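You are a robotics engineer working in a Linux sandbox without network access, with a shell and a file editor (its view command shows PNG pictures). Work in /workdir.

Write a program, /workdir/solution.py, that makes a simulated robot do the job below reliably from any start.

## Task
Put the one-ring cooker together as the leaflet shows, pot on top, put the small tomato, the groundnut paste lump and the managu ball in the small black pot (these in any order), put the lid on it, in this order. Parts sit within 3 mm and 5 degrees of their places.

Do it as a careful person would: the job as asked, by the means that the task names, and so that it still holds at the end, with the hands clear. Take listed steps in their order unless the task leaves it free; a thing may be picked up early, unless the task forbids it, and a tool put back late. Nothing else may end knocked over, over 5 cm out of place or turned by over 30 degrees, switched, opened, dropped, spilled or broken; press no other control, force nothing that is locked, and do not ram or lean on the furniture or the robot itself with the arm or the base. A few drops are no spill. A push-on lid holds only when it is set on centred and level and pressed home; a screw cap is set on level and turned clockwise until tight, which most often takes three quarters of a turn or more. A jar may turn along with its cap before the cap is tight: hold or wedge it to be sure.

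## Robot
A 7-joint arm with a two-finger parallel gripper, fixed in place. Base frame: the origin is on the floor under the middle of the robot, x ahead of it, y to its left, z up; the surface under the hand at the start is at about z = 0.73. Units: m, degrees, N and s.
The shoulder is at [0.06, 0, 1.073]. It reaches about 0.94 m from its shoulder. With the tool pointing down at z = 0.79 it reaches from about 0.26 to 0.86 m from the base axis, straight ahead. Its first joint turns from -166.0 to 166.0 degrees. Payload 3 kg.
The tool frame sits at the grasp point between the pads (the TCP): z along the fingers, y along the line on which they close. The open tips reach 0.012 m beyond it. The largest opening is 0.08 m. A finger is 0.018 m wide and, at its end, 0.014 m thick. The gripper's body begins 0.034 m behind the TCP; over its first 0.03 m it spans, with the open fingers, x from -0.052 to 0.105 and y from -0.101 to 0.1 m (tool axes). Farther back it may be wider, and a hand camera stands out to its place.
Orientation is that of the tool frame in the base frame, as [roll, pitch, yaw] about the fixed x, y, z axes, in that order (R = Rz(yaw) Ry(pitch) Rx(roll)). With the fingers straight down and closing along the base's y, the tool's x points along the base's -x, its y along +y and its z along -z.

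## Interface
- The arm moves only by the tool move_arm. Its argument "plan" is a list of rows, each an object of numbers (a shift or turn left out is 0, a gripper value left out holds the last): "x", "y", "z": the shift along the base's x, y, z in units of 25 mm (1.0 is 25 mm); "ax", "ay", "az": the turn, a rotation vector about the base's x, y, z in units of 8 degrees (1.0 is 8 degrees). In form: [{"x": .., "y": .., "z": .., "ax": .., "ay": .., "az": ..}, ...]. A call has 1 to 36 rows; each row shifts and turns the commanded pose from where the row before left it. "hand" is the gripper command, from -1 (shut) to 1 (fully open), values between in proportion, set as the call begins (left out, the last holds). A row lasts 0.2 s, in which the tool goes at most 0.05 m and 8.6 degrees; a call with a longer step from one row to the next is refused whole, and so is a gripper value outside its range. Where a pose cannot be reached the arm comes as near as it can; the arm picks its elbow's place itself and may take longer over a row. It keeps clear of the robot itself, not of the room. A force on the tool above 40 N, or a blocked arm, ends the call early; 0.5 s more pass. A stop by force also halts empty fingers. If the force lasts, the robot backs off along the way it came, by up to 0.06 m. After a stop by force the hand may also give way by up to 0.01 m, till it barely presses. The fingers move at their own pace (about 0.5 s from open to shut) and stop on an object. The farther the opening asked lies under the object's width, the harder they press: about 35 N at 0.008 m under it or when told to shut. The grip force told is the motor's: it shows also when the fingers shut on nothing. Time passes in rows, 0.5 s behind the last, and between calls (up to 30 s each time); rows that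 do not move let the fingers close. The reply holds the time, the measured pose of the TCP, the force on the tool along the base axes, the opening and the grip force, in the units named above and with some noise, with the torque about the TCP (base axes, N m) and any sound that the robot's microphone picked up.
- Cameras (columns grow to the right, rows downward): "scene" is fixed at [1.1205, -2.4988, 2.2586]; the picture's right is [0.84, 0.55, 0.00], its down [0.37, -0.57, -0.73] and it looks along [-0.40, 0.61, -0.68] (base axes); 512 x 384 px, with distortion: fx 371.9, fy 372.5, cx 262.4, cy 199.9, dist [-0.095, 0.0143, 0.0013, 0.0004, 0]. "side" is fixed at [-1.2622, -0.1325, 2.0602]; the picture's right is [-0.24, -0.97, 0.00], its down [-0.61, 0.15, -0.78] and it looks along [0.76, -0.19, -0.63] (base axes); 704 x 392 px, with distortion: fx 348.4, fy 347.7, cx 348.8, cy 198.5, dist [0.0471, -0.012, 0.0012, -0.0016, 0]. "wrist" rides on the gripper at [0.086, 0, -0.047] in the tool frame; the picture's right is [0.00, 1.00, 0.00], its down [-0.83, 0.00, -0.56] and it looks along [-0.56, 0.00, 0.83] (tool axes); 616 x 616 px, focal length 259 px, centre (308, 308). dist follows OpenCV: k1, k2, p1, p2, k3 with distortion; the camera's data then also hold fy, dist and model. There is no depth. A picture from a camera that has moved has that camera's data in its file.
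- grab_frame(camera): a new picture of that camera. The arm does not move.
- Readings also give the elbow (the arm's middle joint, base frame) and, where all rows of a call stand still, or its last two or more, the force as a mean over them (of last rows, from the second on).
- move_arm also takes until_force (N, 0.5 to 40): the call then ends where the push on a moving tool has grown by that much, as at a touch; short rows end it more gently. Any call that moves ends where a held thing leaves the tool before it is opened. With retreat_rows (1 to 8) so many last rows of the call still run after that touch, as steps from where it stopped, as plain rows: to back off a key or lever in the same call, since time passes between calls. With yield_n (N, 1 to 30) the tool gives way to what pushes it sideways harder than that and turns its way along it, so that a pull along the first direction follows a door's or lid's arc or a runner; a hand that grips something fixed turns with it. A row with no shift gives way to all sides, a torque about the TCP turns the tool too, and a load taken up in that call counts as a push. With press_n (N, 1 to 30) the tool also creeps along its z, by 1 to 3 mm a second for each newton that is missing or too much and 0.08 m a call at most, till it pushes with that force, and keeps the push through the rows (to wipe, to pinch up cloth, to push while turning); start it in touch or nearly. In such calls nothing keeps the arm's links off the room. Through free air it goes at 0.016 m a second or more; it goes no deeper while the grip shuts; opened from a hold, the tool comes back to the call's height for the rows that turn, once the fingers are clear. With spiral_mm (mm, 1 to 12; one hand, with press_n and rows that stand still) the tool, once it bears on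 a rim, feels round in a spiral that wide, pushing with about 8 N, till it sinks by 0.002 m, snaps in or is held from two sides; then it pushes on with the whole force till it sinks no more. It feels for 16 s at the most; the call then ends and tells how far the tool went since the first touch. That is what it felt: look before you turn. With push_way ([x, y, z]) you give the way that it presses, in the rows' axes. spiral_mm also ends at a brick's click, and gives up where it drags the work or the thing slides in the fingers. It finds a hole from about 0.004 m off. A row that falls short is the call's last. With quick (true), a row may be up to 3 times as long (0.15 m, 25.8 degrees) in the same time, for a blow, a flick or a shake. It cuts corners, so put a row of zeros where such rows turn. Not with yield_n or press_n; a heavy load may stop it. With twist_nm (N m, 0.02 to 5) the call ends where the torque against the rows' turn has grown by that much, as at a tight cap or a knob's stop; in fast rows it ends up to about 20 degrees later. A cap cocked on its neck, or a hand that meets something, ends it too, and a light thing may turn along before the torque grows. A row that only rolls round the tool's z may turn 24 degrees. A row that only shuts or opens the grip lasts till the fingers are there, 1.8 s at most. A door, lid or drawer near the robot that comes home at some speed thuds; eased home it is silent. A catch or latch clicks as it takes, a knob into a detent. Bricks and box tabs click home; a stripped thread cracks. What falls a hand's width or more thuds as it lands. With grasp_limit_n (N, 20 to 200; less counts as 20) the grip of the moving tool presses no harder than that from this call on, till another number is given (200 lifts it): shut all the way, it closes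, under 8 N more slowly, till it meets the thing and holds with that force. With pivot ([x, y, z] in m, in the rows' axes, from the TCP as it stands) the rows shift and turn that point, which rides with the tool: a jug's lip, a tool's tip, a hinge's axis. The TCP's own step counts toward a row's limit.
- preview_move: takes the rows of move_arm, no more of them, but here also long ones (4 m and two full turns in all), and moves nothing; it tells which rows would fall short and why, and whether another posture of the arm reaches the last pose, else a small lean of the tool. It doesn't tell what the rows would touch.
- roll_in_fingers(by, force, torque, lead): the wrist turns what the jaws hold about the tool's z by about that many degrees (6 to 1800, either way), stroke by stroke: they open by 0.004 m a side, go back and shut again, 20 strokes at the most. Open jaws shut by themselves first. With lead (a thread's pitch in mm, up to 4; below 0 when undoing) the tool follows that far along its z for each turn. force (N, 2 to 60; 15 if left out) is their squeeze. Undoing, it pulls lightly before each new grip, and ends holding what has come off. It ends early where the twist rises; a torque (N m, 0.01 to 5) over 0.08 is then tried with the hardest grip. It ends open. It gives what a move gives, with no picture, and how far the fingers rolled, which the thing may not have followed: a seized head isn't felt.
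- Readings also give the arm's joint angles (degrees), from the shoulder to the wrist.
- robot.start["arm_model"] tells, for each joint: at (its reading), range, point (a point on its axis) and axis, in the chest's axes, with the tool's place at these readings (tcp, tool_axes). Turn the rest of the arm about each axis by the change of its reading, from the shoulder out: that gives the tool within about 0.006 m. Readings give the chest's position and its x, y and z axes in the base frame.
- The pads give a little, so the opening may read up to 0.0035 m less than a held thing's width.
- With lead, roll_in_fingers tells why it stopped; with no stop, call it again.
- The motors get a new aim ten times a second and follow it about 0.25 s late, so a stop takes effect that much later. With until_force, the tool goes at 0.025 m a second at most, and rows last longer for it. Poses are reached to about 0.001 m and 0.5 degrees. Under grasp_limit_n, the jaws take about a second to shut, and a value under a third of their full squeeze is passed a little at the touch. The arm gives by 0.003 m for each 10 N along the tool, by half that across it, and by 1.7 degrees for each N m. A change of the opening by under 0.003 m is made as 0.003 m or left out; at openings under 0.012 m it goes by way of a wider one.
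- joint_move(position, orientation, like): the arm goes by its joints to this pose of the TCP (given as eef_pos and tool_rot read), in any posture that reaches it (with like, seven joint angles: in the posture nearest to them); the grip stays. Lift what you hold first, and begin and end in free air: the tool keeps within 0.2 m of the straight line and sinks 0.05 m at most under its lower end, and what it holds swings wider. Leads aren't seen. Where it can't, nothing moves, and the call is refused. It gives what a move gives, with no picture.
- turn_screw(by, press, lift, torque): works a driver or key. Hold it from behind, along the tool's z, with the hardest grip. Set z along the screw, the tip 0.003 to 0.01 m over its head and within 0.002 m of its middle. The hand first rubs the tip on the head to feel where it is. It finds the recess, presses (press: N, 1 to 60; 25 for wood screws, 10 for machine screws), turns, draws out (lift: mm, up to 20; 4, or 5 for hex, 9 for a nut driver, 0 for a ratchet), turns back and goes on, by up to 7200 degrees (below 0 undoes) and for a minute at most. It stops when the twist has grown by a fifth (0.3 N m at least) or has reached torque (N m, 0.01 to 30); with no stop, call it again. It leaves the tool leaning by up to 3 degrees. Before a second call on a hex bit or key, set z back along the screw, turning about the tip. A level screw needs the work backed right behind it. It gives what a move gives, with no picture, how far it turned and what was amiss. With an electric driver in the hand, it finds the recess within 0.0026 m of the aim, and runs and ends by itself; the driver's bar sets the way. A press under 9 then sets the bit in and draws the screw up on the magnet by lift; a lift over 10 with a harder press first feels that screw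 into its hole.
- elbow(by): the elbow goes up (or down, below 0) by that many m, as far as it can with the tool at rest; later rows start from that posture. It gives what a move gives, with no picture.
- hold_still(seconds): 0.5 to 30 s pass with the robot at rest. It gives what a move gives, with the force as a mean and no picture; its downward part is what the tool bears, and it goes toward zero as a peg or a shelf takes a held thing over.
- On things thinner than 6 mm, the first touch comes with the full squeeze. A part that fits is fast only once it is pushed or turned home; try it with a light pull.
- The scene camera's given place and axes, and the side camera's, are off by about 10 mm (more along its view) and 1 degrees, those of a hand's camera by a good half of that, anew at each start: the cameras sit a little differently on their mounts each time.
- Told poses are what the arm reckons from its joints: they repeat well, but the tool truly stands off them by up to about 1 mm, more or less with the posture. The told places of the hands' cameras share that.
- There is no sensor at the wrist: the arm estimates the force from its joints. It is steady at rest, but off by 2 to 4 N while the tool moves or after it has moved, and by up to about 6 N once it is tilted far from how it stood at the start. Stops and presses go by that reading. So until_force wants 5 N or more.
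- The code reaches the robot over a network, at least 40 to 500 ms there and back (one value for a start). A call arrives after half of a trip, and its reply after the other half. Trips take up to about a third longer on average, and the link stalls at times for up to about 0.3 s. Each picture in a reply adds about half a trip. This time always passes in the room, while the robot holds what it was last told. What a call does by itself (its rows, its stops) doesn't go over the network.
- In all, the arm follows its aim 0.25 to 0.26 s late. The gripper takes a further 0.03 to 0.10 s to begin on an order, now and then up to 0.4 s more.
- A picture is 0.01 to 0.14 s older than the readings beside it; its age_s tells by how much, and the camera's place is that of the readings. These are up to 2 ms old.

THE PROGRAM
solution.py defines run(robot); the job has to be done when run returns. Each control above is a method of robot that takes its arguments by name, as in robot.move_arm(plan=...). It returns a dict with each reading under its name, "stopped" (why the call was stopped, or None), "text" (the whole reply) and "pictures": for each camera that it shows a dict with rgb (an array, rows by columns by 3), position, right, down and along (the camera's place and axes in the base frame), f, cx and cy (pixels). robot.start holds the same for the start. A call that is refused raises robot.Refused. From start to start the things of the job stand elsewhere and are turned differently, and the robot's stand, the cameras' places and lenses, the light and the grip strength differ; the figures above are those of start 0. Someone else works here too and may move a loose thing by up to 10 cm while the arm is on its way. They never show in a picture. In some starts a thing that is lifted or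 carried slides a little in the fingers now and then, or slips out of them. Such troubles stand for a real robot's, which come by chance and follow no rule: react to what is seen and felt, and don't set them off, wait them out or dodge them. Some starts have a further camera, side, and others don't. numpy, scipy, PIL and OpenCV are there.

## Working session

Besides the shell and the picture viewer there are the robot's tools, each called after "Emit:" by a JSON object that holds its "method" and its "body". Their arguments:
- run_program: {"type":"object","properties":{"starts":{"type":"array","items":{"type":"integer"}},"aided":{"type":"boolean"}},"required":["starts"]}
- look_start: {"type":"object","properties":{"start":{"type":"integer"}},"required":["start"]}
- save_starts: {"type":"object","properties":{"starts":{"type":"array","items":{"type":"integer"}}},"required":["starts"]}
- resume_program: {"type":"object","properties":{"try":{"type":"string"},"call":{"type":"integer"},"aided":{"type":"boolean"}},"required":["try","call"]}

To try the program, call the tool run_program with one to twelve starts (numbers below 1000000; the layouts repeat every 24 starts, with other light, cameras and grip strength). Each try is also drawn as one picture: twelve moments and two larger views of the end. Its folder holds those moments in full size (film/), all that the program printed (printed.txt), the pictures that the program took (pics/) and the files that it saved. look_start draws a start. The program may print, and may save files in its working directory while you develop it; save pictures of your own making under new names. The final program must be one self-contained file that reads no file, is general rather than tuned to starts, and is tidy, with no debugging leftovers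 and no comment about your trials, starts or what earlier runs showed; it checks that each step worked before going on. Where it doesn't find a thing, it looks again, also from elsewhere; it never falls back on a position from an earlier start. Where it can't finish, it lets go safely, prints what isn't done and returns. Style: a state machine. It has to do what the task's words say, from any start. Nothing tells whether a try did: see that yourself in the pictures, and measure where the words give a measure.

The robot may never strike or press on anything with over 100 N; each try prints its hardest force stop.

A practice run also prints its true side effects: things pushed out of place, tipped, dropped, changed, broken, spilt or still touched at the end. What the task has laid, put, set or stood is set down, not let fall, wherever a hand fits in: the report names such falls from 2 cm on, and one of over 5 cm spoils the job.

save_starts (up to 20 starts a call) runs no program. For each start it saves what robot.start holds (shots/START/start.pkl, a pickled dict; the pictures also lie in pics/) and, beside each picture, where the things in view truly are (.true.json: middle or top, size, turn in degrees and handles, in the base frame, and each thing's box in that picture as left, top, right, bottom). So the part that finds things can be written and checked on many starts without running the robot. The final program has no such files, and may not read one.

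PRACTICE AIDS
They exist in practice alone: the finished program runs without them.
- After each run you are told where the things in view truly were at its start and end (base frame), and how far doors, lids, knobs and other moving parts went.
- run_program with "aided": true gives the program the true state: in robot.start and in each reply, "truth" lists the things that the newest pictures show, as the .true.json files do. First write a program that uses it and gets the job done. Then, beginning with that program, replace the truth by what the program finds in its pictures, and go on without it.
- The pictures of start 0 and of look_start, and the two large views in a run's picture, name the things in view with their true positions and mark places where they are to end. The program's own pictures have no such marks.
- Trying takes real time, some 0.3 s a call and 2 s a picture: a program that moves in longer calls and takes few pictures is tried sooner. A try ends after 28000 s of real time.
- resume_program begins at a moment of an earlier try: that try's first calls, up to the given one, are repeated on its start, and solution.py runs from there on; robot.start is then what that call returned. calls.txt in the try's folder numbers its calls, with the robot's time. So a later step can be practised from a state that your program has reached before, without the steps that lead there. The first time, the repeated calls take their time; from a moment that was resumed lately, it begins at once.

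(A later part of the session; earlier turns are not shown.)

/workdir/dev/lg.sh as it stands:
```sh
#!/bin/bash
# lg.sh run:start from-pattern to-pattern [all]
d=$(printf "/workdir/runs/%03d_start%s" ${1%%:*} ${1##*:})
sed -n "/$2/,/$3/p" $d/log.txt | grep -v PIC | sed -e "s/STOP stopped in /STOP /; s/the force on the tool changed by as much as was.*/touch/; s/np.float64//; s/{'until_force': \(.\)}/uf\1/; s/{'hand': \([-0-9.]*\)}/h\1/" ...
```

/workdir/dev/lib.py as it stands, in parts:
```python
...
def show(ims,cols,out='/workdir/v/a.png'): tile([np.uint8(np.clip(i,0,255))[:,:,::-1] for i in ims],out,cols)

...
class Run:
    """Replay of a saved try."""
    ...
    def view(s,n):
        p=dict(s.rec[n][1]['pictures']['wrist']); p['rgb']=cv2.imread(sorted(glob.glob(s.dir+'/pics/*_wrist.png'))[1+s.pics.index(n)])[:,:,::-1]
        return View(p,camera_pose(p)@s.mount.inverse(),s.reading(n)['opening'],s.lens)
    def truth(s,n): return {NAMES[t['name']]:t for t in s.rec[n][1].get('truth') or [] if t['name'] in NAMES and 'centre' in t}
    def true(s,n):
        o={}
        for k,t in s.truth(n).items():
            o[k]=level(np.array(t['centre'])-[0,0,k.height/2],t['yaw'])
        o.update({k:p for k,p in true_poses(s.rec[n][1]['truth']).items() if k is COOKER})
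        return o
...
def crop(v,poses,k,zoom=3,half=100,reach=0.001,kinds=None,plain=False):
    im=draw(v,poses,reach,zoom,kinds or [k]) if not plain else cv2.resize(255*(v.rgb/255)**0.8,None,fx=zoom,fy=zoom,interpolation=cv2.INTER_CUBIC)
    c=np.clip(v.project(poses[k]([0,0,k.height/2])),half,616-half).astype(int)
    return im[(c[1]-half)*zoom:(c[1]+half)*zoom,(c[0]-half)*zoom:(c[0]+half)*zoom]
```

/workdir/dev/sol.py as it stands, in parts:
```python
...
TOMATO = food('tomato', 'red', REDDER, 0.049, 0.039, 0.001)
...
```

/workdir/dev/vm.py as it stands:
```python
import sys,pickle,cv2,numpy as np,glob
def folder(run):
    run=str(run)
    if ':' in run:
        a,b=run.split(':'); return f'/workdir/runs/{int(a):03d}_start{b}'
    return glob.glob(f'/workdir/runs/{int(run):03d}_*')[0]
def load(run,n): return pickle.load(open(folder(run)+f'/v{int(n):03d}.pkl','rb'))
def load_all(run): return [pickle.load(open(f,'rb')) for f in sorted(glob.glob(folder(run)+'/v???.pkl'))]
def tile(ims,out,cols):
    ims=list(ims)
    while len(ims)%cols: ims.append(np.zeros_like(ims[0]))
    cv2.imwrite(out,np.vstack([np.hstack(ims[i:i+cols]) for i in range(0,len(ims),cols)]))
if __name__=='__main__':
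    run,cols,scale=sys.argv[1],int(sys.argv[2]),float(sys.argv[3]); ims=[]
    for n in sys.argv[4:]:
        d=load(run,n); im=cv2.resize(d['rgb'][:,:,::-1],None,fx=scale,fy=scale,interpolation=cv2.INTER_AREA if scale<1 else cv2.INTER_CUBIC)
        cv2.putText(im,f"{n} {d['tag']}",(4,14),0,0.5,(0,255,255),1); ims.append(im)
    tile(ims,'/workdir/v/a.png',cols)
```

Emit:
{"method": "run_program", "body": {"starts": [120,121,122,123,124,125,126,127,128,129,130,131], "aided": true}}

```text
start 120: the program ran to its end; ended at 676 s after 316 calls; force stops 0; side effects: none; picture: runs/057_start120/film.png
truly, at the start (base frame, m): burner crown middle [0.475, 0.778, 0.74], turned -135.0 degrees; little burner cap middle [0.526, 0.655, 0.737], turned 170.0 degrees; square pan support middle [0.329, 0.622, 0.753], turned -47.0 degrees; small black pot middle [0.599, 0.197, 0.769], turned -44.0 degrees; small tomato middle [0.39, 0.244, 0.757], turned -159.0 degrees; pot top [0.599, 0.197, 0.734], turned -44.0 degrees; groundnut paste lump middle [0.389, 0.404, 0.755], turned 91.0 degrees; managu ball middle [0.39, 0.323, 0.758], turned 91.0 degrees; steel pot lid middle [0.768, 0.343, 0.75], turned 123.0 degrees; prep board middle [0.389, 0.324, 0.734], turned 91.0 degrees
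truly, at the end (base frame, m): burner crown middle [0.616, 0.517, 0.802], turned -135.0 degrees; little burner cap middle [0.616, 0.516, 0.813], turned 170.0 degrees; square pan support middle [0.615, 0.516, 0.811], turned -45.0 degrees; small black pot middle [0.617, 0.516, 0.873], turned -45.0 degrees; small tomato middle [0.648, 0.505, 0.856], turned 127.0 degrees; pot top [0.617, 0.516, 0.838], turned -45.0 degrees; groundnut paste lump middle [0.616, 0.55, 0.855], turned -178.0 degrees; managu ball middle [0.593, 0.5, 0.858], turned 66.0 degrees; steel pot lid middle [0.617, 0.516, 0.926], turned 34.0 degrees; prep board middle [0.389, 0.324, 0.734], turned 91.0 degrees
done 8 calls 316 {'APPROACH:burner crown': 2, 'NUDGE:burner crown': 1, 'CARRY:burner crown': 2, 'RECOVER:burner crown': 1, 'APPROACH:tomato': 3, 'RECOVER:tomato': 2, 'CARRY:lid': 2, 'RECOVER:lid': 1}

start 121: the program ran to its end; ended at 764 s after 383 calls; force stops 0; side effects: none; picture: runs/057_start121/film.png
truly, at the start (base frame, m): burner crown middle [0.719, -0.408, 0.74], turned 33.0 degrees; little burner cap middle [0.66, -0.331, 0.737], turned -33.0 degrees; square pan support middle [0.555, -0.189, 0.753], turned 32.0 degrees; small black pot middle [0.164, -0.497, 0.769], turned -82.0 degrees; small tomato middle [0.354, -0.218, 0.757], turned 54.0 degrees; pot top [0.164, -0.497, 0.734], turned -82.0 degrees; groundnut paste lump middle [0.443, -0.351, 0.755], turned -56.0 degrees; managu ball middle [0.398, -0.284, 0.758], turned -56.0 degrees; steel pot lid middle [0.417, -0.687, 0.75], turned -124.0 degrees; prep board middle [0.399, -0.284, 0.734], turned -56.0 degrees; one-ring cooker middle [0.55, -0.508, 0.769], turned -135.0 degrees
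truly, at the end (base frame, m): burner crown middle [0.552, -0.51, 0.802], turned 60.0 degrees; little burner cap middle [0.552, -0.51, 0.813], turned -34.0 degrees; square pan support middle [0.552, -0.509, 0.811], turned 45.0 degrees; small black pot middle [0.552, -0.508, 0.873], turned -135.0 degrees; small tomato middle [0.518, -0.521, 0.856], turned 15.0 degrees; pot top [0.552, -0.508, 0.838], turned -135.0 degrees; groundnut paste lump middle [0.573, -0.532, 0.855], turned -45.0 degrees; managu ball middle [0.556, -0.477, 0.858], turned -90.0 degrees; steel pot lid middle [0.552, -0.508, 0.926], turned -124.0 degrees; prep board middle [0.399, -0.285, 0.734], turned -56.0 degrees; one-ring cooker middle [0.55, -0.508, 0.769], turned -135.0 degrees
done 8 calls 383 {'APPROACH:burner cap': 2, 'APPROACH:pot': 2, 'CARRY:pot': 2, 'RECOVER:pot': 1, 'SEARCH:pot': 1, 'APPROACH:managu ball': 3, 'CARRY:managu ball': 2, 'SEARCH:managu ball': 1, 'RECOVER:managu ball': 1, 'APPROACH:tomato': 3, 'RECOVER:tomato': 2}

start 122: the program ran to its end; ended at 908 s after 468 calls; force stops 0; side effects: mg tomato broken; picture: runs/057_start122/film.png
truly, at the start (base frame, m): burner crown middle [0.784, 0.22, 0.74], turned 37.0 degrees; little burner cap middle [0.877, 0.307, 0.737], turned -13.0 degrees; square pan support middle [0.61, 0.265, 0.753], turned 0.0 degrees; small black pot middle [0.589, -0.257, 0.769], turned -176.0 degrees; small tomato middle [0.556, 0.122, 0.757], turned 25.0 degrees; pot top [0.589, -0.257, 0.734], turned -176.0 degrees; groundnut paste lump middle [0.571, -0.037, 0.755], turned -85.0 degrees; managu ball middle [0.563, 0.043, 0.758], turned -85.0 degrees; steel pot lid middle [0.805, -0.252, 0.75], turned -90.0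 degrees; prep board middle [0.563, 0.042, 0.734], turned -85.0 degrees
truly, at the end (base frame, m): burner crown middle [0.749, -0.02, 0.802], turned 33.0 degrees; little burner cap middle [0.749, -0.021, 0.813], turned -58.0 degrees; square pan support middle [0.75, -0.021, 0.811], turned 0.0 degrees; small black pot middle [0.75, -0.021, 0.873], turned -90.0 degrees; small tomato middle [0.723, -0.042, 0.856], turned 71.0 degrees; pot top [0.75, -0.021, 0.838], turned -90.0 degrees; groundnut paste lump middle [0.744, 0.014, 0.855], turned -169.0 degrees; managu ball middle [0.779, -0.031, 0.858], turned -99.0 degrees; steel pot lid middle [0.751, -0.02, 0.926], turned -91.0 degrees; prep board middle [0.565, 0.043, 0.734], turned -85.0 degrees; one-ring cooker middle [0.748, -0.02, 0.769], turned -90.0 degrees
done 8 calls 468 {'APPROACH:pot': 2, 'APPROACH:managu ball': 3, 'RECOVER:managu ball': 2, 'APPROACH:tomato': 5, 'RECOVER:tomato': 3, 'APPROACH:lid': 2, 'CARRY:lid': 4, 'RECOVER:lid': 2, 'VERIFY:lid': 2}

start 123: the program ran to its end; ended at 878 s after 405 calls; force stops 0; side effects: none; picture: runs/057_start123/film.png
truly, at the start (base frame, m): burner crown middle [0.825, 0.255, 0.74], turned 168.0 degrees; little burner cap middle [0.728, 0.209, 0.737], turned -28.0 degrees; square pan support middle [0.539, 0.245, 0.753], turned 12.0 degrees; small black pot middle [0.536, -0.255, 0.769], turned -173.0 degrees; small tomato middle [0.56, -0.091, 0.757], turned -73.0 degrees; pot top [0.536, -0.255, 0.734], turned -173.0 degrees; groundnut paste lump middle [0.4, -0.082, 0.755], turned 177.0 degrees; managu ball middle [0.481, -0.086, 0.758], turned 177.0 degrees; steel pot lid middle [0.771, -0.287, 0.75], turned -91.0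 degrees; prep board middle [0.48, -0.087, 0.734], turned 177.0 degrees; one-ring cooker middle [0.748, -0.02, 0.769], turned -90.0 degrees
truly, at the end (base frame, m): burner crown middle [0.75, -0.02, 0.802], turned -135.0 degrees; little burner cap middle [0.75, -0.02, 0.813], turned -58.0 degrees; square pan support middle [0.75, -0.02, 0.811], turned 0.0 degrees; small black pot middle [0.75, -0.021, 0.873], turned -90.0 degrees; small tomato middle [0.719, -0.032, 0.857], turned -53.0 degrees; pot top [0.75, -0.021, 0.838], turned -90.0 degrees; groundnut paste lump middle [0.747, 0.007, 0.861], turned -148.0 degrees; managu ball middle [0.778, -0.03, 0.858], turned -166.0 degrees; steel pot lid middle [0.75, -0.02, 0.926], turned -89.0 degrees; prep board middle [0.48, -0.087, 0.734], turned 177.0 degrees; one-ring cooker middle [0.748, -0.02, 0.769], turned -90.0 degrees
done 8 calls 405 {'APPROACH:managu ball': 3, 'RECOVER:managu ball': 2, 'APPROACH:groundnut paste': 3, 'RECOVER:groundnut paste': 2}

start 124: the program ran to its end; ended at 604 s after 309 calls; force stops 0; side effects: none; picture: runs/057_start124/film.png
truly, at the start (base frame, m): burner crown middle [0.743, 0.192, 0.74], turned -141.0 degrees; little burner cap middle [0.85, 0.332, 0.737], turned 179.0 degrees; square pan support middle [0.547, 0.286, 0.753], turned -106.0 degrees; small black pot middle [0.536, -0.216, 0.769], turned -89.0 degrees; small tomato middle [0.41, 0.076, 0.757], turned 110.0 degrees; pot top [0.536, -0.216, 0.734], turned -89.0 degrees; groundnut paste lump middle [0.57, 0.074, 0.755], turned 0.0 degrees; managu ball middle [0.489, 0.075, 0.758], turned 0.0 degrees; steel pot lid middle [0.777, -0.199, 0.75], turned -93.0 degrees;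 prep board middle [0.49, 0.075, 0.734], turned 0.0 degrees; one-ring cooker middle [0.748, 0.03, 0.769], turned -90.0 degrees
truly, at the end (base frame, m): burner crown middle [0.75, 0.03, 0.802], turned -120.0 degrees; little burner cap middle [0.75, 0.03, 0.813], turned 178.0 degrees; square pan support middle [0.75, 0.029, 0.811], turned 0.0 degrees; small black pot middle [0.751, 0.029, 0.873], turned -90.0 degrees; small tomato middle [0.781, 0.016, 0.856], turned 87.0 degrees; pot top [0.751, 0.029, 0.838], turned -90.0 degrees; groundnut paste lump middle [0.756, 0.057, 0.855], turned 93.0 degrees; managu ball middle [0.723, 0.018, 0.858], turned 20.0 degrees; steel pot lid middle [0.75, 0.029, 0.926], turned -93.0 degrees; prep board middle [0.491, 0.075, 0.734], turned 0.0 degrees; one-ring cooker middle [0.748, 0.03, 0.769], turned -90.0 degrees
done 8 calls 309 {'APPROACH:burner cap': 2, 'SEARCH:burner cap': 1, 'CARRY:pan support': 2, 'RECOVER:pan support': 1, 'APPROACH:managu ball': 2, 'RECOVER:managu ball': 1}

start 125: the program ran to its end; ended at 878 s after 432 calls; force stops 0; side effects: none; picture: runs/057_start125/film.png
truly, at the start (base frame, m): burner crown middle [0.681, 0.159, 0.74], turned -111.0 degrees; little burner cap middle [0.866, 0.328, 0.737], turned 13.0 degrees; square pan support middle [0.537, 0.166, 0.753], turned 0.0 degrees; small black pot middle [0.633, -0.277, 0.769], turned 69.0 degrees; small tomato middle [0.413, -0.047, 0.757], turned 99.0 degrees; groundnut paste lump middle [0.57, -0.079, 0.755], turned -11.0 degrees; managu ball middle [0.491, -0.063, 0.758], turned -11.0 degrees; steel pot lid middle [0.848, -0.296, 0.75], turned -88.0 degrees; prep board middle [0.492, -0.063, 0.734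], turned -11.0 degrees; one-ring cooker middle [0.798, -0.02, 0.769], turned -90.0 degrees
truly, at the end (base frame, m): burner crown middle [0.801, -0.02, 0.802], turned -15.0 degrees; little burner cap middle [0.801, -0.02, 0.813], turned -32.0 degrees; square pan support middle [0.801, -0.02, 0.811], turned 0.0 degrees; small black pot middle [0.8, -0.02, 0.873], turned 90.0 degrees; small tomato middle [0.79, -0.049, 0.857], turned 145.0 degrees; pot top [0.8, -0.02, 0.838], turned 90.0 degrees; groundnut paste lump middle [0.847, -0.014, 0.86], turned -47.0 degrees; managu ball middle [0.778, 0.004, 0.858], turned -17.0 degrees; steel pot lid middle [0.801, -0.02, 0.926], turned -88.0 degrees; prep board middle [0.492, -0.063, 0.734], turned -11.0 degrees
done 8 calls 432 {'APPROACH:tomato': 2, 'RECOVER:tomato': 1, 'APPROACH:groundnut paste': 3, 'CARRY:groundnut paste': 3, 'SEARCH:groundnut paste': 2}

start 126: the program ran to its end; ended at 696 s after 308 calls; force stops 0; side effects: none; picture: runs/057_start126/film.png
truly, at the start (base frame, m): burner crown middle [0.819, 0.282, 0.74], turned 24.0 degrees; little burner cap middle [0.769, 0.394, 0.737], turned -77.0 degrees; square pan support middle [0.46, 0.319, 0.753], turned 60.0 degrees; small black pot middle [0.516, -0.2, 0.769], turned 133.0 degrees; small tomato middle [0.434, 0.122, 0.757], turned 70.0 degrees; pot top [0.516, -0.2, 0.734], turned 133.0 degrees; groundnut paste lump middle [0.555, 0.018, 0.755], turned -40.0 degrees; managu ball middle [0.494, 0.071, 0.758], turned -40.0 degrees; steel pot lid middle [0.757, -0.181, 0.75], turned 84.0 degrees; upper burr middle [0.565, 0.515, 0.74], turned -90.0 degrees; crank grip middle [0.655, 0.49, 0.758], turned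 -90.0 degrees; lower burr middle [0.565, 0.605, 0.737], turned -90.0 degrees; spacer collar middle [0.655, 0.555, 0.745], turned -90.0 degrees; prep board middle [0.495, 0.07, 0.734], turned -40.0 degrees; spindle cap middle [0.73, 0.482, 0.74], turned -90.0 degrees; feed worm middle [0.655, 0.618, 0.747], turned -90.0 degrees
truly, at the end (base frame, m): burner crown middle [0.749, 0.08, 0.802], turned 30.0 degrees; little burner cap middle [0.749, 0.08, 0.813], turned -77.0 degrees; square pan support middle [0.749, 0.08, 0.811], turned 90.0 degrees; small black pot middle [0.751, 0.08, 0.873], turned 89.0 degrees; small tomato middle [0.751, 0.049, 0.857], turned 164.0 degrees; pot top [0.751, 0.08, 0.838], turned 89.0 degrees; steel pot lid middle [0.751, 0.08, 0.926], turned 83.0 degrees; prep board middle [0.495, 0.07, 0.734], turned -40.0 degrees; one-ring cooker middle [0.748, 0.08, 0.769], turned -90.0 degrees
done 8 calls 308 {'APPROACH:managu ball': 2, 'RECOVER:managu ball': 1}

start 127: the program ran to its end; ended at 785 s after 385 calls; force stops 0; side effects: none; picture: runs/057_start127/film.png
truly, at the start (base frame, m): burner crown middle [0.826, 0.159, 0.74], turned -28.0 degrees; little burner cap middle [0.815, 0.338, 0.737], turned 144.0 degrees; square pan support middle [0.565, 0.234, 0.753], turned -117.0 degrees; small black pot middle [0.492, -0.28, 0.769], turned -98.0 degrees; small tomato middle [0.577, 0.07, 0.757], turned 20.0 degrees; groundnut paste lump middle [0.576, -0.09, 0.755], turned -90.0 degrees; managu ball middle [0.577, -0.009, 0.758], turned -90.0 degrees; steel pot lid middle [0.786, -0.295, 0.75], turned -77.0 degrees; prep board middle [0.577, -0.01, 0.734], turned -90.0 degrees
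truly, at the end (base frame, m): little burner cap middle [0.75, -0.022, 0.82], turned -6.0 degrees; square pan support middle [0.75, -0.02, 0.811], turned -90.0 degrees; small black pot middle [0.749, -0.02, 0.873], turned -90.0 degrees; small tomato middle [0.737, -0.056, 0.856], turned 102.0 degrees; pot top [0.749, -0.02, 0.838], turned -90.0 degrees; groundnut paste lump middle [0.763, -0.009, 0.855], turned -75.0 degrees; managu ball middle [0.714, -0.006, 0.862], turned -106.0 degrees; steel pot lid middle [0.749, -0.02, 0.926], turned -77.0 degrees; prep board middle [0.578, -0.01, 0.734], turned -90.0 degrees; one-ring cooker middle [0.748, -0.02, 0.769], turned -90.0 degrees
done 8 calls 385 {'APPROACH:burner cap': 2, 'CARRY:burner cap': 2, 'RECOVER:burner cap': 1, 'SEARCH:burner cap': 1, 'APPROACH:pan support': 2, 'APPROACH:pot': 2, 'CARRY:pot': 2, 'RECOVER:pot': 1, 'SEARCH:pot': 1, 'APPROACH:managu ball': 4, 'RECOVER:managu ball': 1, 'CARRY:managu ball': 2, 'SEARCH:managu ball': 1}

start 128: the program ran to its end; ended at 528 s after 256 calls; force stops 0; side effects: none; picture: runs/057_start128/film.png
truly, at the start (base frame, m): burner crown middle [0.383, 0.757, 0.74], turned 158.0 degrees; little burner cap middle [0.473, 0.647, 0.737], turned -114.0 degrees; square pan support middle [0.325, 0.448, 0.753], turned -41.0 degrees; small black pot middle [0.578, 0.138, 0.769], turned -38.0 degrees; small tomato middle [0.476, 0.337, 0.757], turned -15.0 degrees; pot top [0.578, 0.138, 0.734], turned -38.0 degrees; groundnut paste lump middle [0.384, 0.206, 0.755], turned -125.0 degrees; managu ball middle [0.431, 0.273, 0.758], turned -125.0 degrees; steel pot lid middle [0.803, 0.364, 0.75], turned -137.0 degrees; prep board middle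 [0.43, 0.272, 0.734], turned -125.0 degrees; one-ring cooker middle [0.614, 0.515, 0.769], turned -45.0 degrees
truly, at the end (base frame, m): burner crown middle [0.616, 0.517, 0.802], turned 102.0 degrees; little burner cap middle [0.615, 0.517, 0.813], turned -116.0 degrees; square pan support middle [0.616, 0.515, 0.811], turned -45.0 degrees; small black pot middle [0.617, 0.516, 0.873], turned -45.0 degrees; small tomato middle [0.639, 0.497, 0.856], turned -63.0 degrees; pot top [0.617, 0.516, 0.838], turned -45.0 degrees; groundnut paste lump middle [0.616, 0.549, 0.855], turned -39.0 degrees; managu ball middle [0.584, 0.507, 0.858], turned -117.0 degrees; steel pot lid middle [0.617, 0.516, 0.926], turned -137.0 degrees; prep board middle [0.43, 0.272, 0.734], turned -125.0 degrees
done 8 calls 256 {}

start 129: the program ran to its end; ended at 1142 s after 555 calls; force stops 1, the hardest at 40 N; side effects: none; picture: runs/057_start129/film.png
truly, at the start (base frame, m): burner crown middle [0.893, 0.273, 0.74], turned -89.0 degrees; little burner cap middle [0.787, 0.199, 0.737], turned -87.0 degrees; square pan support middle [0.54, 0.197, 0.753], turned -87.0 degrees; small black pot middle [0.526, -0.267, 0.769], turned -15.0 degrees; small tomato middle [0.548, 0.051, 0.757], turned 17.0 degrees; pot top [0.526, -0.267, 0.734], turned -15.0 degrees; groundnut paste lump middle [0.539, -0.109, 0.755], turned -93.0 degrees; managu ball middle [0.544, -0.028, 0.758], turned -93.0 degrees; steel pot lid middle [0.79, -0.258, 0.75], turned -82.0 degrees; upper burr middle [0.565, 0.415, 0.74], turned -90.0 degrees; crank grip middle [0.655, 0.39, 0.758], turned -90.0 degrees; lower burr middle [0.565, 0.505, 0.737], turned -90.0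 degrees; prep board middle [0.544, -0.029, 0.734], turned -93.0 degrees
truly, at the end (base frame, m): square pan support middle [0.751, -0.021, 0.811], turned -90.0 degrees; small black pot middle [0.751, -0.021, 0.873], turned -90.0 degrees; pot top [0.751, -0.021, 0.838], turned -90.0 degrees; steel pot lid middle [0.751, -0.021, 0.926], turned -81.0 degrees; prep board middle [0.544, -0.03, 0.734], turned -93.0 degrees; one-ring cooker middle [0.748, -0.02, 0.769], turned -90.0 degrees
done 8 calls 555 {'APPROACH:pan support': 3, 'CARRY:pan support': 2, 'RECOVER:pan support': 2, 'SEARCH:pan support': 1, 'APPROACH:pot': 2, 'SEARCH:pot': 1, 'APPROACH:groundnut paste': 9, 'RECOVER:groundnut paste': 8}

start 130: the program ran to its end; ended at 667 s after 312 calls; force stops 1, the hardest at 40 N; side effects: none; picture: runs/057_start130/film.png
truly, at the start (base frame, m): burner crown middle [0.676, -0.427, 0.74], turned -6.0 degrees; little burner cap middle [0.831, -0.415, 0.737], turned -61.0 degrees; square pan support middle [0.589, -0.261, 0.753], turned -131.0 degrees; small black pot middle [0.208, -0.566, 0.769], turned -54.0 degrees; small tomato middle [0.337, -0.274, 0.757], turned 32.0 degrees; groundnut paste lump middle [0.369, -0.43, 0.755], turned -78.0 degrees; managu ball middle [0.353, -0.351, 0.758], turned -78.0 degrees; steel pot lid middle [0.362, -0.74, 0.75], turned -133.0 degrees; prep board middle [0.353, -0.352, 0.734], turned -78.0 degrees; one-ring cooker middle [0.515, -0.543, 0.769], turned -135.0 degrees; crank grip middle [0.739, -0.187, 0.758], turned -135.0 degrees; upper burr middle [0.693, -0.106, 0.74], turned -135.0 degrees
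truly, at the end (base frame, m): little burner cap middle [0.515, -0.546, 0.813], turned -93.0 degrees; square pan support middle [0.517, -0.545, 0.811], turned -135.0 degrees; small black pot middle [0.518, -0.544, 0.873], turned 45.0 degrees; small tomato middle [0.509, -0.502, 0.856], turned -54.0 degrees; pot top [0.518, -0.544, 0.838], turned 45.0 degrees; managu ball middle [0.49, -0.559, 0.858], turned -119.0 degrees; steel pot lid middle [0.518, -0.544, 0.926], turned -132.0 degrees; prep board middle [0.354, -0.352, 0.734], turned -78.0 degrees; one-ring cooker middle [0.515, -0.543, 0.769], turned -135.0 degrees
done 8 calls 312 {'APPROACH:burner crown': 2, 'CARRY:burner crown': 3, 'RECOVER:burner crown': 2, 'SEARCH:burner crown': 1, 'APPROACH:lid': 2, 'CARRY:lid': 2, 'RECOVER:lid': 1, 'SEARCH:lid': 1}

start 131: the program ran to its end; ended at 683 s after 318 calls; force stops 0; side effects: none; picture: runs/057_start131/film.png
truly, at the start (base frame, m): burner crown middle [0.827, 0.094, 0.74], turned -151.0 degrees; little burner cap middle [0.763, 0.26, 0.737], turned 92.0 degrees; square pan support middle [0.568, 0.194, 0.753], turned 90.0 degrees; small black pot middle [0.474, -0.305, 0.769], turned 18.0 degrees; small tomato middle [0.52, -0.127, 0.757], turned -148.0 degrees; pot top [0.474, -0.305, 0.734], turned 18.0 degrees; groundnut paste lump middle [0.486, 0.029, 0.755], turned 102.0 degrees; managu ball middle [0.503, -0.05, 0.758], turned 102.0 degrees; steel pot lid middle [0.721, -0.319, 0.75], turned -92.0 degrees; upper burr middle [0.565, 0.365, 0.74], turned -90.0 degrees; lower burr middle [0.565, 0.455, 0.737], turned -90.0 degrees; crank grip middle [0.655, 0.34, 0.758], turned -90.0 degrees; spacer collar middle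 [0.655, 0.405, 0.745], turned -90.0 degrees; feed worm middle [0.655, 0.468, 0.747], turned -90.0 degrees
truly, at the end (base frame, m): burner crown middle [0.75, -0.069, 0.802], turned -135.0 degrees; little burner cap middle [0.75, -0.069, 0.813], turned 17.0 degrees; square pan support middle [0.751, -0.069, 0.811], turned 90.0 degrees; small black pot middle [0.751, -0.069, 0.873], turned 90.0 degrees; small tomato middle [0.737, -0.094, 0.856], turned -91.0 degrees; groundnut paste lump middle [0.782, -0.065, 0.861], turned 104.0 degrees; managu ball middle [0.735, -0.041, 0.858], turned 100.0 degrees; steel pot lid middle [0.752, -0.069, 0.926], turned -92.0 degrees; prep board middle [0.503, -0.049, 0.734], turned 102.0 degrees; one-ring cooker middle [0.748, -0.07, 0.769], turned -90.0 degrees
done 8 calls 318 {'CARRY:burner cap': 2, 'RECOVER:burner cap': 1, 'APPROACH:groundnut paste': 2, 'CARRY:groundnut paste': 2, 'SEARCH:groundnut paste': 1}
```

```bash
cd /workdir/dev; ./lg.sh 57:122 "== choose tomato" "== carry tomato" all | grep -v "n0 {'seconds" | cut -c1-150 | awk 'NR<400' | grep -v "h0\.[0-9]* .*g0\.[0-2]* " | head -120
```

```text
== choose tomato -> APPROACH cpu0.0
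   plan ([13.738, 0.512, 0.761, -0.0, 0.0, 0.0], 0.0, None) cpu0.3
  #234 468.9s n6  [0.5568, 0.1228, 0.8609] s-14 p0.0 r0.1 w0.0631 g0.0 F[1.5, -0.3, 0.3]    
   track tomato True [0.5549, 0.1216, 0.738] y0.0 t0.0 1.00/69 c0.78 err[1.9, 0.6, 1.2] dy5.0 tt8
   locate cooker False
   track tomato True [0.555, 0.1215, 0.738] y-0.0 t0.0 1.00/65 c0.75 err[2.0, 0.5, 1.2] dy5.0 tt8
== approach tomato -> GRASP cpu0.9
  #238 475.1s n13 uf8 [0.5547, 0.1228, 0.7605] s-14 p-0.0 r0.1 w0.0631 g0.0 F[2.4, -0.4, 0.8]    
  #239 476.4s n3  [0.5545, 0.1216, 0.7608] s-14 p-0.0 r0.1 w0.0631 g0.0 F[2.7, -0.4, 0.3]    
  #242 480.7s n5  [0.5533, 0.1222, 0.7789] s-14 p0.4 r-0.1 w0.0552 g0.0 F[2.1, 0.8, 1.4]    
  #244 485.8s n15 {'until_force': 12} [0.5547, 0.1223, 0.7605] s-14 p-0.0 r0.1 w0.048 g0.0 F[3.0, -0.8, 1.9]    
  #246 488.9s n5  [0.5546, 0.1223, 0.7784] s-14 p0.0 r0.1 w0.054 g0.1 F[0.9, 0.4, 0.5]    
  #248 493.8s n14 {'until_force': 12} [0.555, 0.1227, 0.76] s-14 p-0.0 r0.1 w0.0473 g0.1 F[3.3, 1.9, 2.4]    
  #250 496.9s n5  [0.5539, 0.1222, 0.779] s-14 p-0.0 r0.1 w0.0523 g0.1 F[3.0, 1.4, 0.2]    
  #252 500.0s n15 {'until_force': 12} [0.5538, 0.1217, 0.7751] s-14 p-0.2 r-0.0 w0.0458 g0.5 F[1.6, 0.4, 2.0] STOP row 5: touch
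== grasp tomato -> RECOVER cpu0.1
  #254 503.3s n6  [0.5537, 0.122, 0.8161] s-14 p-0.2 r-0.1 w0.0629 g0.0 F[0.8, 0.6, 2.0]    
== recover tomato -> APPROACH cpu0.0
   plan ([13.794, 0.51, 0.761, -60.0, -0.0, -0.0], 0.0, None) cpu0.3
   track tomato True [0.5555, 0.121, 0.738] y-0.0 t0.0 1.00/69 c0.80 err[1.5, 0.0, 1.2] dy-5.0 tt8
   locate cooker False
   track tomato True [0.5557, 0.1208, 0.738] y-0.0 t0.0 0.98/65 c0.76 err[1.7, -0.2, 1.2] dy-5.0 tt8
== approach tomato -> GRASP cpu0.9
  #259 512.9s n13 uf8 [0.5556, 0.122, 0.7603] s-74 p-0.4 r-0.1 w0.0629 g0.1 F[2.7, 0.4, 1.1]    
  #260 514.2s n3  [0.5552, 0.1218, 0.7602] s-74 p0.1 r-0.1 w0.0629 g0.1 F[0.9, 0.1, 2.7]    
  #263 518.5s n5  [0.5548, 0.1207, 0.7784] s-74 p0.1 r-0.1 w0.055 g0.0 F[1.6, -1.9, 0.9]    
  #265 523.4s n14 {'until_force': 12} [0.5544, 0.1218, 0.7599] s-74 p0.1 r-0.1 w0.048 g0.9 F[3.7, 0.2, 2.9]    
  #266 525.4s n7  [0.5556, 0.1218, 0.7688] s-74 p-0.3 r0.3 w0.048 g0.5 F[2.4, 2.4, 2.8]    
  #270 530.9s n7 uf8 [0.5548, 0.1215, 0.7604] s-74 p0.1 r-0.0 w0.048 g0.1 F[2.6, 0.2, 0.2]    
  #272 533.8s n5  [0.555, 0.1215, 0.7785] s-74 p0.1 r0.0 w0.054 g0.1 F[0.6, -0.7, 0.4]    
  #274 538.7s n14 {'until_force': 12} [0.5553, 0.1207, 0.7607] s-74 p0.1 r0.0 w0.0473 g1.0 F[3.3, 0.2, 1.7]    
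  #275 540.5s n6  [0.5549, 0.1215, 0.7685] s-74 p0.1 r0.0 w0.0473 g0.8 F[1.8, 1.3, 0.5]    
  #279 546.0s n7 uf8 [0.5548, 0.1221, 0.7604] s-74 p-0.3 r0.1 w0.0473 g0.3 F[1.2, 0.6, 1.6]    
  #281 549.1s n5  [0.5553, 0.1207, 0.7782] s-74 p-0.3 r0.1 w0.0523 g0.2 F[0.9, -0.7, 1.7]    
  #283 554.0s n14 {'until_force': 12} [0.5547, 0.1208, 0.7601] s-74 p-0.0 r0.1 w0.0466 g0.3 F[1.3, 2.2, -1.1]    
  #285 557.1s n5  [0.5554, 0.1222, 0.779] s-74 p0.0 r0.1 w0.0516 g0.1 F[4.3, 1.2, 2.8]    
  #287 561.6s n15 {'until_force': 12} [0.5554, 0.1207, 0.7661] s-74 p-0.1 r0.2 w0.0454 g0.0 F[1.7, 0.0, 3.4] STOP row 12: touch
== grasp tomato -> RECOVER cpu0.1
  #289 564.9s n6  [0.5554, 0.1205, 0.8065] s-74 p-0.1 r0.1 w0.0634 g0.1 F[3.3, 1.2, -0.5]    
== recover tomato -> APPROACH cpu0.0
   plan ([13.693, 0.51, 0.761, 20.0, -0.0, 0.0], 0.0, None) cpu0.4
   track tomato True [0.56, 0.1165, 0.738] y0.0 t0.0 1.00/69 c0.81 err[2.0, 0.5, 1.2] dy2.0 tt0
== approach tomato -> APPROACH cpu0.7
   plan ([13.114, 0.513, 0.761, -40.0, 0.0, -0.0], 0.0, None) cpu0.4
   track tomato True [0.5589, 0.1154, 0.738] y-0.0 t0.0 0.97/69 c0.80 err[0.9, -0.6, 1.2] dy2.0 tt0
   track tomato True [0.5591, 0.1153, 0.738] y-0.0 t0.0 1.00/65 c0.79 err[1.1, -0.7, 1.2] dy2.0 tt0
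== approach tomato -> GRASP cpu0.8
  #296 579.0s n13 uf8 [0.5589, 0.1162, 0.76] s-53 p-0.0 r-0.1 w0.0634 g0.0 F[0.0, 1.3, -0.2]    
  #297 580.2s n3  [0.5589, 0.1162, 0.76] s-53 p-0.0 r-0.1 w0.0634 g0.0 F[0.1, 1.3, -0.2]    
  #298 581.5s n3  [0.5584, 0.1152, 0.7611] s-53 p-0.0 r-0.1 w0.0634 g0.1 F[0.7, 0.9, 0.3]    
  #299 582.8s n3  [0.5583, 0.1157, 0.7607] s-53 p-0.0 r-0.1 w0.0634 g0.1 F[3.0, 0.0, 0.1]    
  #302 587.5s n5  [0.5583, 0.1166, 0.7784] s-53 p-0.0 r-0.1 w0.0545 g0.0 F[2.2, 1.2, 1.2]    
  #304 592.4s n14 {'until_force': 12} [0.5578, 0.1155, 0.7599] s-53 p-0.0 r-0.1 w0.0485 g0.0 F[2.9, -0.2, 1.6]    
  #306 595.5s n5  [0.5585, 0.1155, 0.7791] s-53 p0.1 r0.3 w0.0545 g0.0 F[2.6, 1.9, 1.5]    
  #308 600.4s n15 {'until_force': 12} [0.5585, 0.1158, 0.761] s-53 p0.1 r0.3 w0.0475 g0.1 F[2.6, 0.3, 0.1]    
  #310 603.2s n5  [0.5581, 0.1153, 0.7784] s-53 p0.4 r-0.1 w0.0533 g0.0 F[3.1, 0.6, 2.2]    
  #312 607.9s n14 {'until_force': 12} [0.5586, 0.1169, 0.7608] s-53 p0.3 r-0.1 w0.0463 g0.0 F[3.1, 0.0, -0.9]    
  #314 610.8s n5  [0.5582, 0.1156, 0.7782] s-53 p-0.1 r-0.3 w0.0523 g0.1 F[2.2, -0.3, -0.1]    
  #316 615.7s n14 {'until_force': 12} [0.5583, 0.1157, 0.7603] s-53 p-0.1 r-0.4 w0.0456 g0.5 F[0.4, 0.9, 0.1]    
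  #318 618.8s n5  [0.5586, 0.1158, 0.778] s-53 p0.2 r0.3 w0.0506 g0.0 F[1.7, 1.4, 1.1]    
  #320 623.7s n14 {'until_force': 12} [0.5585, 0.116, 0.7609] s-53 p-0.0 r-0.1 w0.0449 g0.0 F[2.4, -0.4, 1.5]    
  #322 626.8s n5  [0.5585, 0.1159, 0.7785] s-53 p-0.0 r-0.1 w0.0499 g0.1 F[1.4, 2.0, 0.2]    
  #324 630.4s n15 {'until_force': 12} [0.5585, 0.1155, 0.7726] s-53 p-0.2 r-0.2 w0.0439 g0.1 F[1.2, -0.7, 1.4] STOP row 8: touch
== grasp tomato -> RECOVER cpu0.1
  #326 633.7s n6  [0.5577, 0.1154, 0.8127] s-53 p-0.2 r-0.2 w0.0629 g0.0 F[0.1, 0.6, 0.3]    
== recover tomato -> APPROACH cpu0.0
   plan ([13.008, 0.512, 0.761, -20.0, 0.0, -0.0], 0.0, None) cpu0.3
   track tomato True [0.5619, 0.1159, 0.738] y-0.0 t0.0 0.77/69 c0.82 err[1.9, 0.9, 1.2] dy-2.0 tt0
   track tomato True [0.5621, 0.1156, 0.738] y-0.0 t0.0 0.85/65 c0.76 err[2.1, 0.6, 1.2] dy-2.0 tt0
== approach tomato -> GRASP cpu0.8
  #331 642.0s n13 uf8 [0.5615, 0.1162, 0.7605] s-33 p-0.0 r-0.1 w0.0629 g0.1 F[1.1, 1.2, 1.4]    
  #334 646.3s n5  [0.5617, 0.1163, 0.7783] s-33 p-0.0 r-0.1 w0.055 g0.1 F[0.4, 0.9, 0.6]    
  #336 651.0s n14 {'until_force': 12} [0.5619, 0.1163, 0.7599] s-33 p-0.0 r-0.1 w0.048 g0.0 F[1.8, -1.1, 2.4]    
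  #338 653.9s n5  [0.5617, 0.1163, 0.7785] s-33 p0.4 r0.4 w0.054 g0.1 F[2.4, 0.3, -0.1]    
  #340 659.0s n15 {'until_force': 12} [0.5619, 0.1161, 0.7607] s-33 p-0.1 r-0.1 w0.047 g0.0 F[2.5, 1.1, 1.3]    
  #342 662.1s n5  [0.5611, 0.1163, 0.7786] s-33 p-0.1 r-0.1 w0.053 g0.0 F[1.9, -0.3, 1.5]    
  #344 667.2s n15 {'until_force': 12} [0.5611, 0.1166, 0.76] s-33 p-0.1 r-0.1 w0.0461 g0.1 F[0.2, 0.8, 1.3]    
  #346 670.3s n5  [0.5618, 0.1162, 0.7786] s-33 p-0.1 r-0.1 w0.0521 g0.0 F[1.2, 0.9, 1.0]    
  #348 675.2s n15 {'until_force': 12} [0.5618, 0.116, 0.7605] s-33 p0.4 r-0.1 w0.0451 g0.6 F[1.1, -0.2, 1.6]    
  #349 677.2s n7  [0.5609, 0.116, 0.7683] s-33 p0.1 r0.2 w0.0451 g0.1 F[2.2, 1.7, 1.3]    
  #353 682.5s n6 uf8 [0.5614, 0.1161, 0.7608] s-33 p-0.2 r0.2 w0.0451 g0.4 F[0.7, 0.4, 0.8]    
  #355 685.6s n5  [0.5617, 0.1168, 0.7781] s-33 p-0.2 r0.2 w0.0511 g0.1 F[2.2, 1.6, 0.9]    
  #357 690.5s n14 {'until_force': 12} [0.5615, 0.1163, 0.7608] s-33 p-0.2 r0.2 w0.0444 g1.3 F[1.6, 0.2, 2.7]    
  #358 692.3s n6  [0.5609, 0.1162, 0.7675] s-33 p0.3 r0.2 w0.0446 g1.8 F[2.0, 1.2, -1.3]    
== grasp tomato -> CARRY cpu0.1
  #362 697.8s n7  [0.5615, 0.1166, 0.7878] s-33 p0.3 r0.2 w0.0446 g1.2 F[0.6, -0.4, 1.1]    
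  #363 703.3s n21  [0.7238, -0.0424, 0.9556] s44 p0.1 r-0.1 w0.0446 g1.3 F[0.2, 0.4, -0.1]    
  #364 704.5s n3  [0.724, -0.0419, 0.9323] s44 p0.0 r-0.1 w0.0446 g1.0 F[1.4, 0.7, 0.7]    
== carry tomato -> LINE_UP cpu0.3
```

```bash
cd /workdir/dev; grep -l roll_in_fingers *.py ../src*/*.py 2>/dev/null; ls p_*.py | tr '\n' ' '; cat > t_a.py <<'E'
from lib import *
r=Run('57:122'); ims=[]
for n in [n for n in r.pics if 234<=n<=366]:
    v=r.view(n); T=r.true(n)
    if TOMATO in T:
        t=r.truth(n)[TOMATO]; print(n,{k:t[k] for k in t if k not in('name','box','handles')})
        im=crop(v,T,TOMATO,2,60,plain=True).copy(); cv2.putText(im,str(n),(5,20),0,0.6,(255,255,255),2); ims.append(im)
show(ims,5)
E
python3 t_a.py | cut -c1-250
```

```text
p_flip.py p_food.py 235 {'centre': [0.553, 0.121, 0.756], 'size': [0.049, 0.049, 0.037], 'yaw': 25.0, 'tilt': 8, 'foot_top_z': [0.734, 0.779]}
237 {'centre': [0.553, 0.121, 0.756], 'size': [0.049, 0.049, 0.037], 'yaw': 25.0, 'tilt': 8, 'foot_top_z': [0.734, 0.779]}
256 {'centre': [0.554, 0.121, 0.756], 'size': [0.049, 0.049, 0.037], 'yaw': 20.0, 'tilt': 8, 'foot_top_z': [0.734, 0.779]}
258 {'centre': [0.554, 0.121, 0.756], 'size': [0.049, 0.049, 0.037], 'yaw': 20.0, 'tilt': 8, 'foot_top_z': [0.734, 0.779]}
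291 {'centre': [0.558, 0.116, 0.756], 'size': [0.049, 0.049, 0.037], 'yaw': 13.0, 'tilt': 0, 'foot_top_z': [0.738, 0.775]}
293 {'centre': [0.558, 0.116, 0.756], 'size': [0.049, 0.049, 0.037], 'yaw': 13.0, 'tilt': 0, 'foot_top_z': [0.738, 0.775]}
295 {'centre': [0.558, 0.116, 0.756], 'size': [0.049, 0.049, 0.037], 'yaw': 13.0, 'tilt': 0, 'foot_top_z': [0.738, 0.775]}
328 {'centre': [0.56, 0.115, 0.756], 'size': [0.049, 0.049, 0.037], 'yaw': 17.0, 'tilt': 0, 'foot_top_z': [0.738, 0.775]}
330 {'centre': [0.56, 0.115, 0.756], 'size': [0.049, 0.049, 0.037], 'yaw': 17.0, 'tilt': 0, 'foot_top_z': [0.738, 0.775]}
365 {'centre': [0.723, -0.042, 0.928], 'size': [0.049, 0.049, 0.037], 'yaw': 71.0, 'tilt': 1, 'foot_top_z': [0.909, 0.947]}
```

View /workdir/v/a.png

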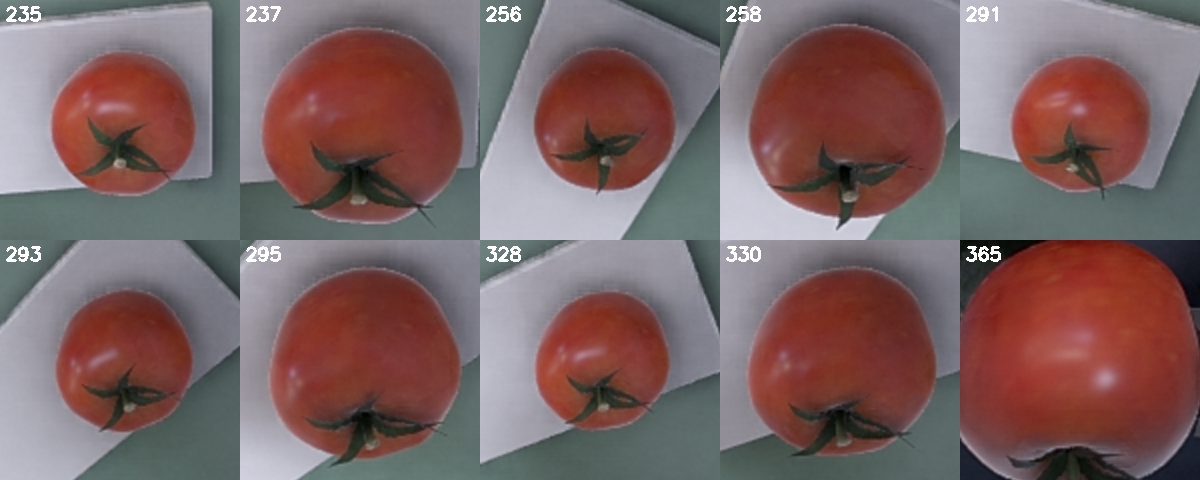

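```bash
cd /workdir; printf 'def run(robot):\n    robot.hold_still(seconds=0.5)\n' > solution.py; sed -n '252,254p;288,289p' runs/057_start122/calls.txt | cut -c1-200; cat dev/p_food.py | head -50
```

```text
252 500.0 s move_arm
253 501.4 s move_arm
254 503.3 s move_arm
288 563.0 s move_arm
289 564.9 s move_arm

def run(robot):
    robot=_Shim(robot); job=Job(robot); arm=job.arm; rng=np.random.default_rng(0)
    N={'small tomato':TOMATO,'groundnut paste lump':PASTE,'managu ball':MANAGU}
    R=arm.tool.R; arm.set_opening(0.066); log=[]
    f=arm.follow
    def follow(path,**k):
        w=arm.opening; r=f(path,**k)
        if k.get('until_force',0)>9: log.append(f"{w*1000:.1f}:{arm.squeeze}"+('!' if arm.stopped else '')+(f"[{arm.opening*1000:.1f}]" if abs(arm.opening-w)>0.0012 else ''))
        return r
    arm.follow=follow
    for i in range(4):
        for name,kind in N.items():
            arm.go(arm.tool.raised(0.87-arm.tool.p[2]))
            t=[t for t in robot.grab_frame(camera='wrist')['truth'] if t['name']==name]
            if not t: continue
            hand=Pose(np.r_[np.array(t[0]['centre'][:2])+rng.normal(0,0.0007,2),0.7605],R)
            arm.go(hand.raised(0.1),hand.raised(0.04),hand=grip_command(2*kind.radius+0.014)); job.kind=kind; log.clear()
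            ok=job.take_gently(hand); held=''
            if ok:
                arm.go(hand.raised(0.05),pace=0.01); held=round(arm.steady_squeeze(),1); arm.go(hand.raised(0.012),hand.raised(0.0005),pace=0.003,until_force=7)
            arm.set_opening(0.064)
            print(name[:7],ok,held,' '.join(log[-4:]),len(log))
```

Emit:
{"method": "resume_program", "body": {"try": "057_start122", "call": 289}}

```text
start 122: the program ran to its end; ended at 566 s after 1 calls; force stops 0; side effects: none; picture: runs/058_start122/film.png
truly, at the start (base frame, m): burner crown middle [0.784, 0.22, 0.74], turned 37.0 degrees; little burner cap middle [0.877, 0.307, 0.737], turned -13.0 degrees; square pan support middle [0.61, 0.265, 0.753], turned 0.0 degrees; small black pot middle [0.589, -0.257, 0.769], turned -176.0 degrees; small tomato middle [0.556, 0.122, 0.757], turned 25.0 degrees; pot top [0.589, -0.257, 0.734], turned -176.0 degrees; groundnut paste lump middle [0.571, -0.037, 0.755], turned -85.0 degrees; managu ball middle [0.563, 0.043, 0.758], turned -85.0 degrees; steel pot lid middle [0.805, -0.252, 0.75], turned -90.0 degrees; prep board middle [0.563, 0.042, 0.734], turned -85.0 degrees
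truly, at the end (base frame, m): burner crown middle [0.749, -0.02, 0.802], turned 33.0 degrees; little burner cap middle [0.749, -0.021, 0.813], turned -58.0 degrees; square pan support middle [0.75, -0.021, 0.811], turned 0.0 degrees; small black pot middle [0.75, -0.021, 0.873], turned -90.0 degrees; small tomato middle [0.558, 0.116, 0.756], turned 13.0 degrees; pot top [0.75, -0.021, 0.838], turned -90.0 degrees; groundnut paste lump middle [0.571, -0.037, 0.755], turned -85.0 degrees; managu ball middle [0.779, -0.031, 0.858], turned -99.0 degrees; steel pot lid middle [0.805, -0.252, 0.75], turned -90.0 degrees; prep board middle [0.564, 0.043, 0.734], turned -85.0 degrees; one-ring cooker middle [0.748, -0.02, 0.769], turned -90.0 degrees; crank grip middle [0.655, 0.39, 0.758], turned -90.0 degrees; upper burr middle [0.565, 0.415, 0.74], turned -90.0 degrees; spindle cap middle [0.73, 0.382, 0.74], turned -90.0 degrees; spacer collar middle [0.655, 0.455, 0.745], turned -90.0 degrees; mill thumb nut middle [0.73, 0.447, 0.739], turned -90.0 degrees
```

Emit:
{"method": "resume_program", "body": {"try": "057_start122", "call": 326}}

```text
start 122: the program ran to its end; ended at 635 s after 1 calls; force stops 0; side effects: mg tomato broken; picture: runs/059_start122/film.png
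truly, at the start (base frame, m): burner crown middle [0.784, 0.22, 0.74], turned 37.0 degrees; little burner cap middle [0.877, 0.307, 0.737], turned -13.0 degrees; square pan support middle [0.61, 0.265, 0.753], turned 0.0 degrees; small black pot middle [0.589, -0.257, 0.769], turned -176.0 degrees; small tomato middle [0.556, 0.122, 0.757], turned 25.0 degrees; pot top [0.589, -0.257, 0.734], turned -176.0 degrees; groundnut paste lump middle [0.571, -0.037, 0.755], turned -85.0 degrees; managu ball middle [0.563, 0.043, 0.758], turned -85.0 degrees; steel pot lid middle [0.805, -0.252, 0.75], turned -90.0 degrees; prep board middle [0.563, 0.042, 0.734], turned -85.0 degrees
truly, at the end (base frame, m): square pan support middle [0.75, -0.021, 0.811], turned 0.0 degrees; small black pot middle [0.75, -0.021, 0.873], turned -90.0 degrees; small tomato middle [0.56, 0.115, 0.756], turned 17.0 degrees; pot top [0.75, -0.021, 0.838], turned -90.0 degrees; groundnut paste lump middle [0.571, -0.037, 0.755], turned -85.0 degrees; managu ball middle [0.779, -0.031, 0.858], turned -99.0 degrees; steel pot lid middle [0.805, -0.252, 0.75], turned -90.0 degrees; prep board middle [0.564, 0.043, 0.734], turned -85.0 degrees; one-ring cooker middle [0.748, -0.02, 0.769], turned -90.0 degrees; crank grip middle [0.655, 0.39, 0.758], turned -90.0 degrees; upper burr middle [0.565, 0.415, 0.74], turned -90.0 degrees; spindle cap middle [0.73, 0.382, 0.74], turned -90.0 degrees; spacer collar middle [0.655, 0.455, 0.745], turned -90.0 degrees; mill thumb nut middle [0.73, 0.447, 0.739], turned -90.0 degrees; lower burr middle [0.565, 0.505, 0.737], turned -90.0 degrees; feed worm middle [0.655, 0.518, 0.747], turned -90.0 degrees
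```

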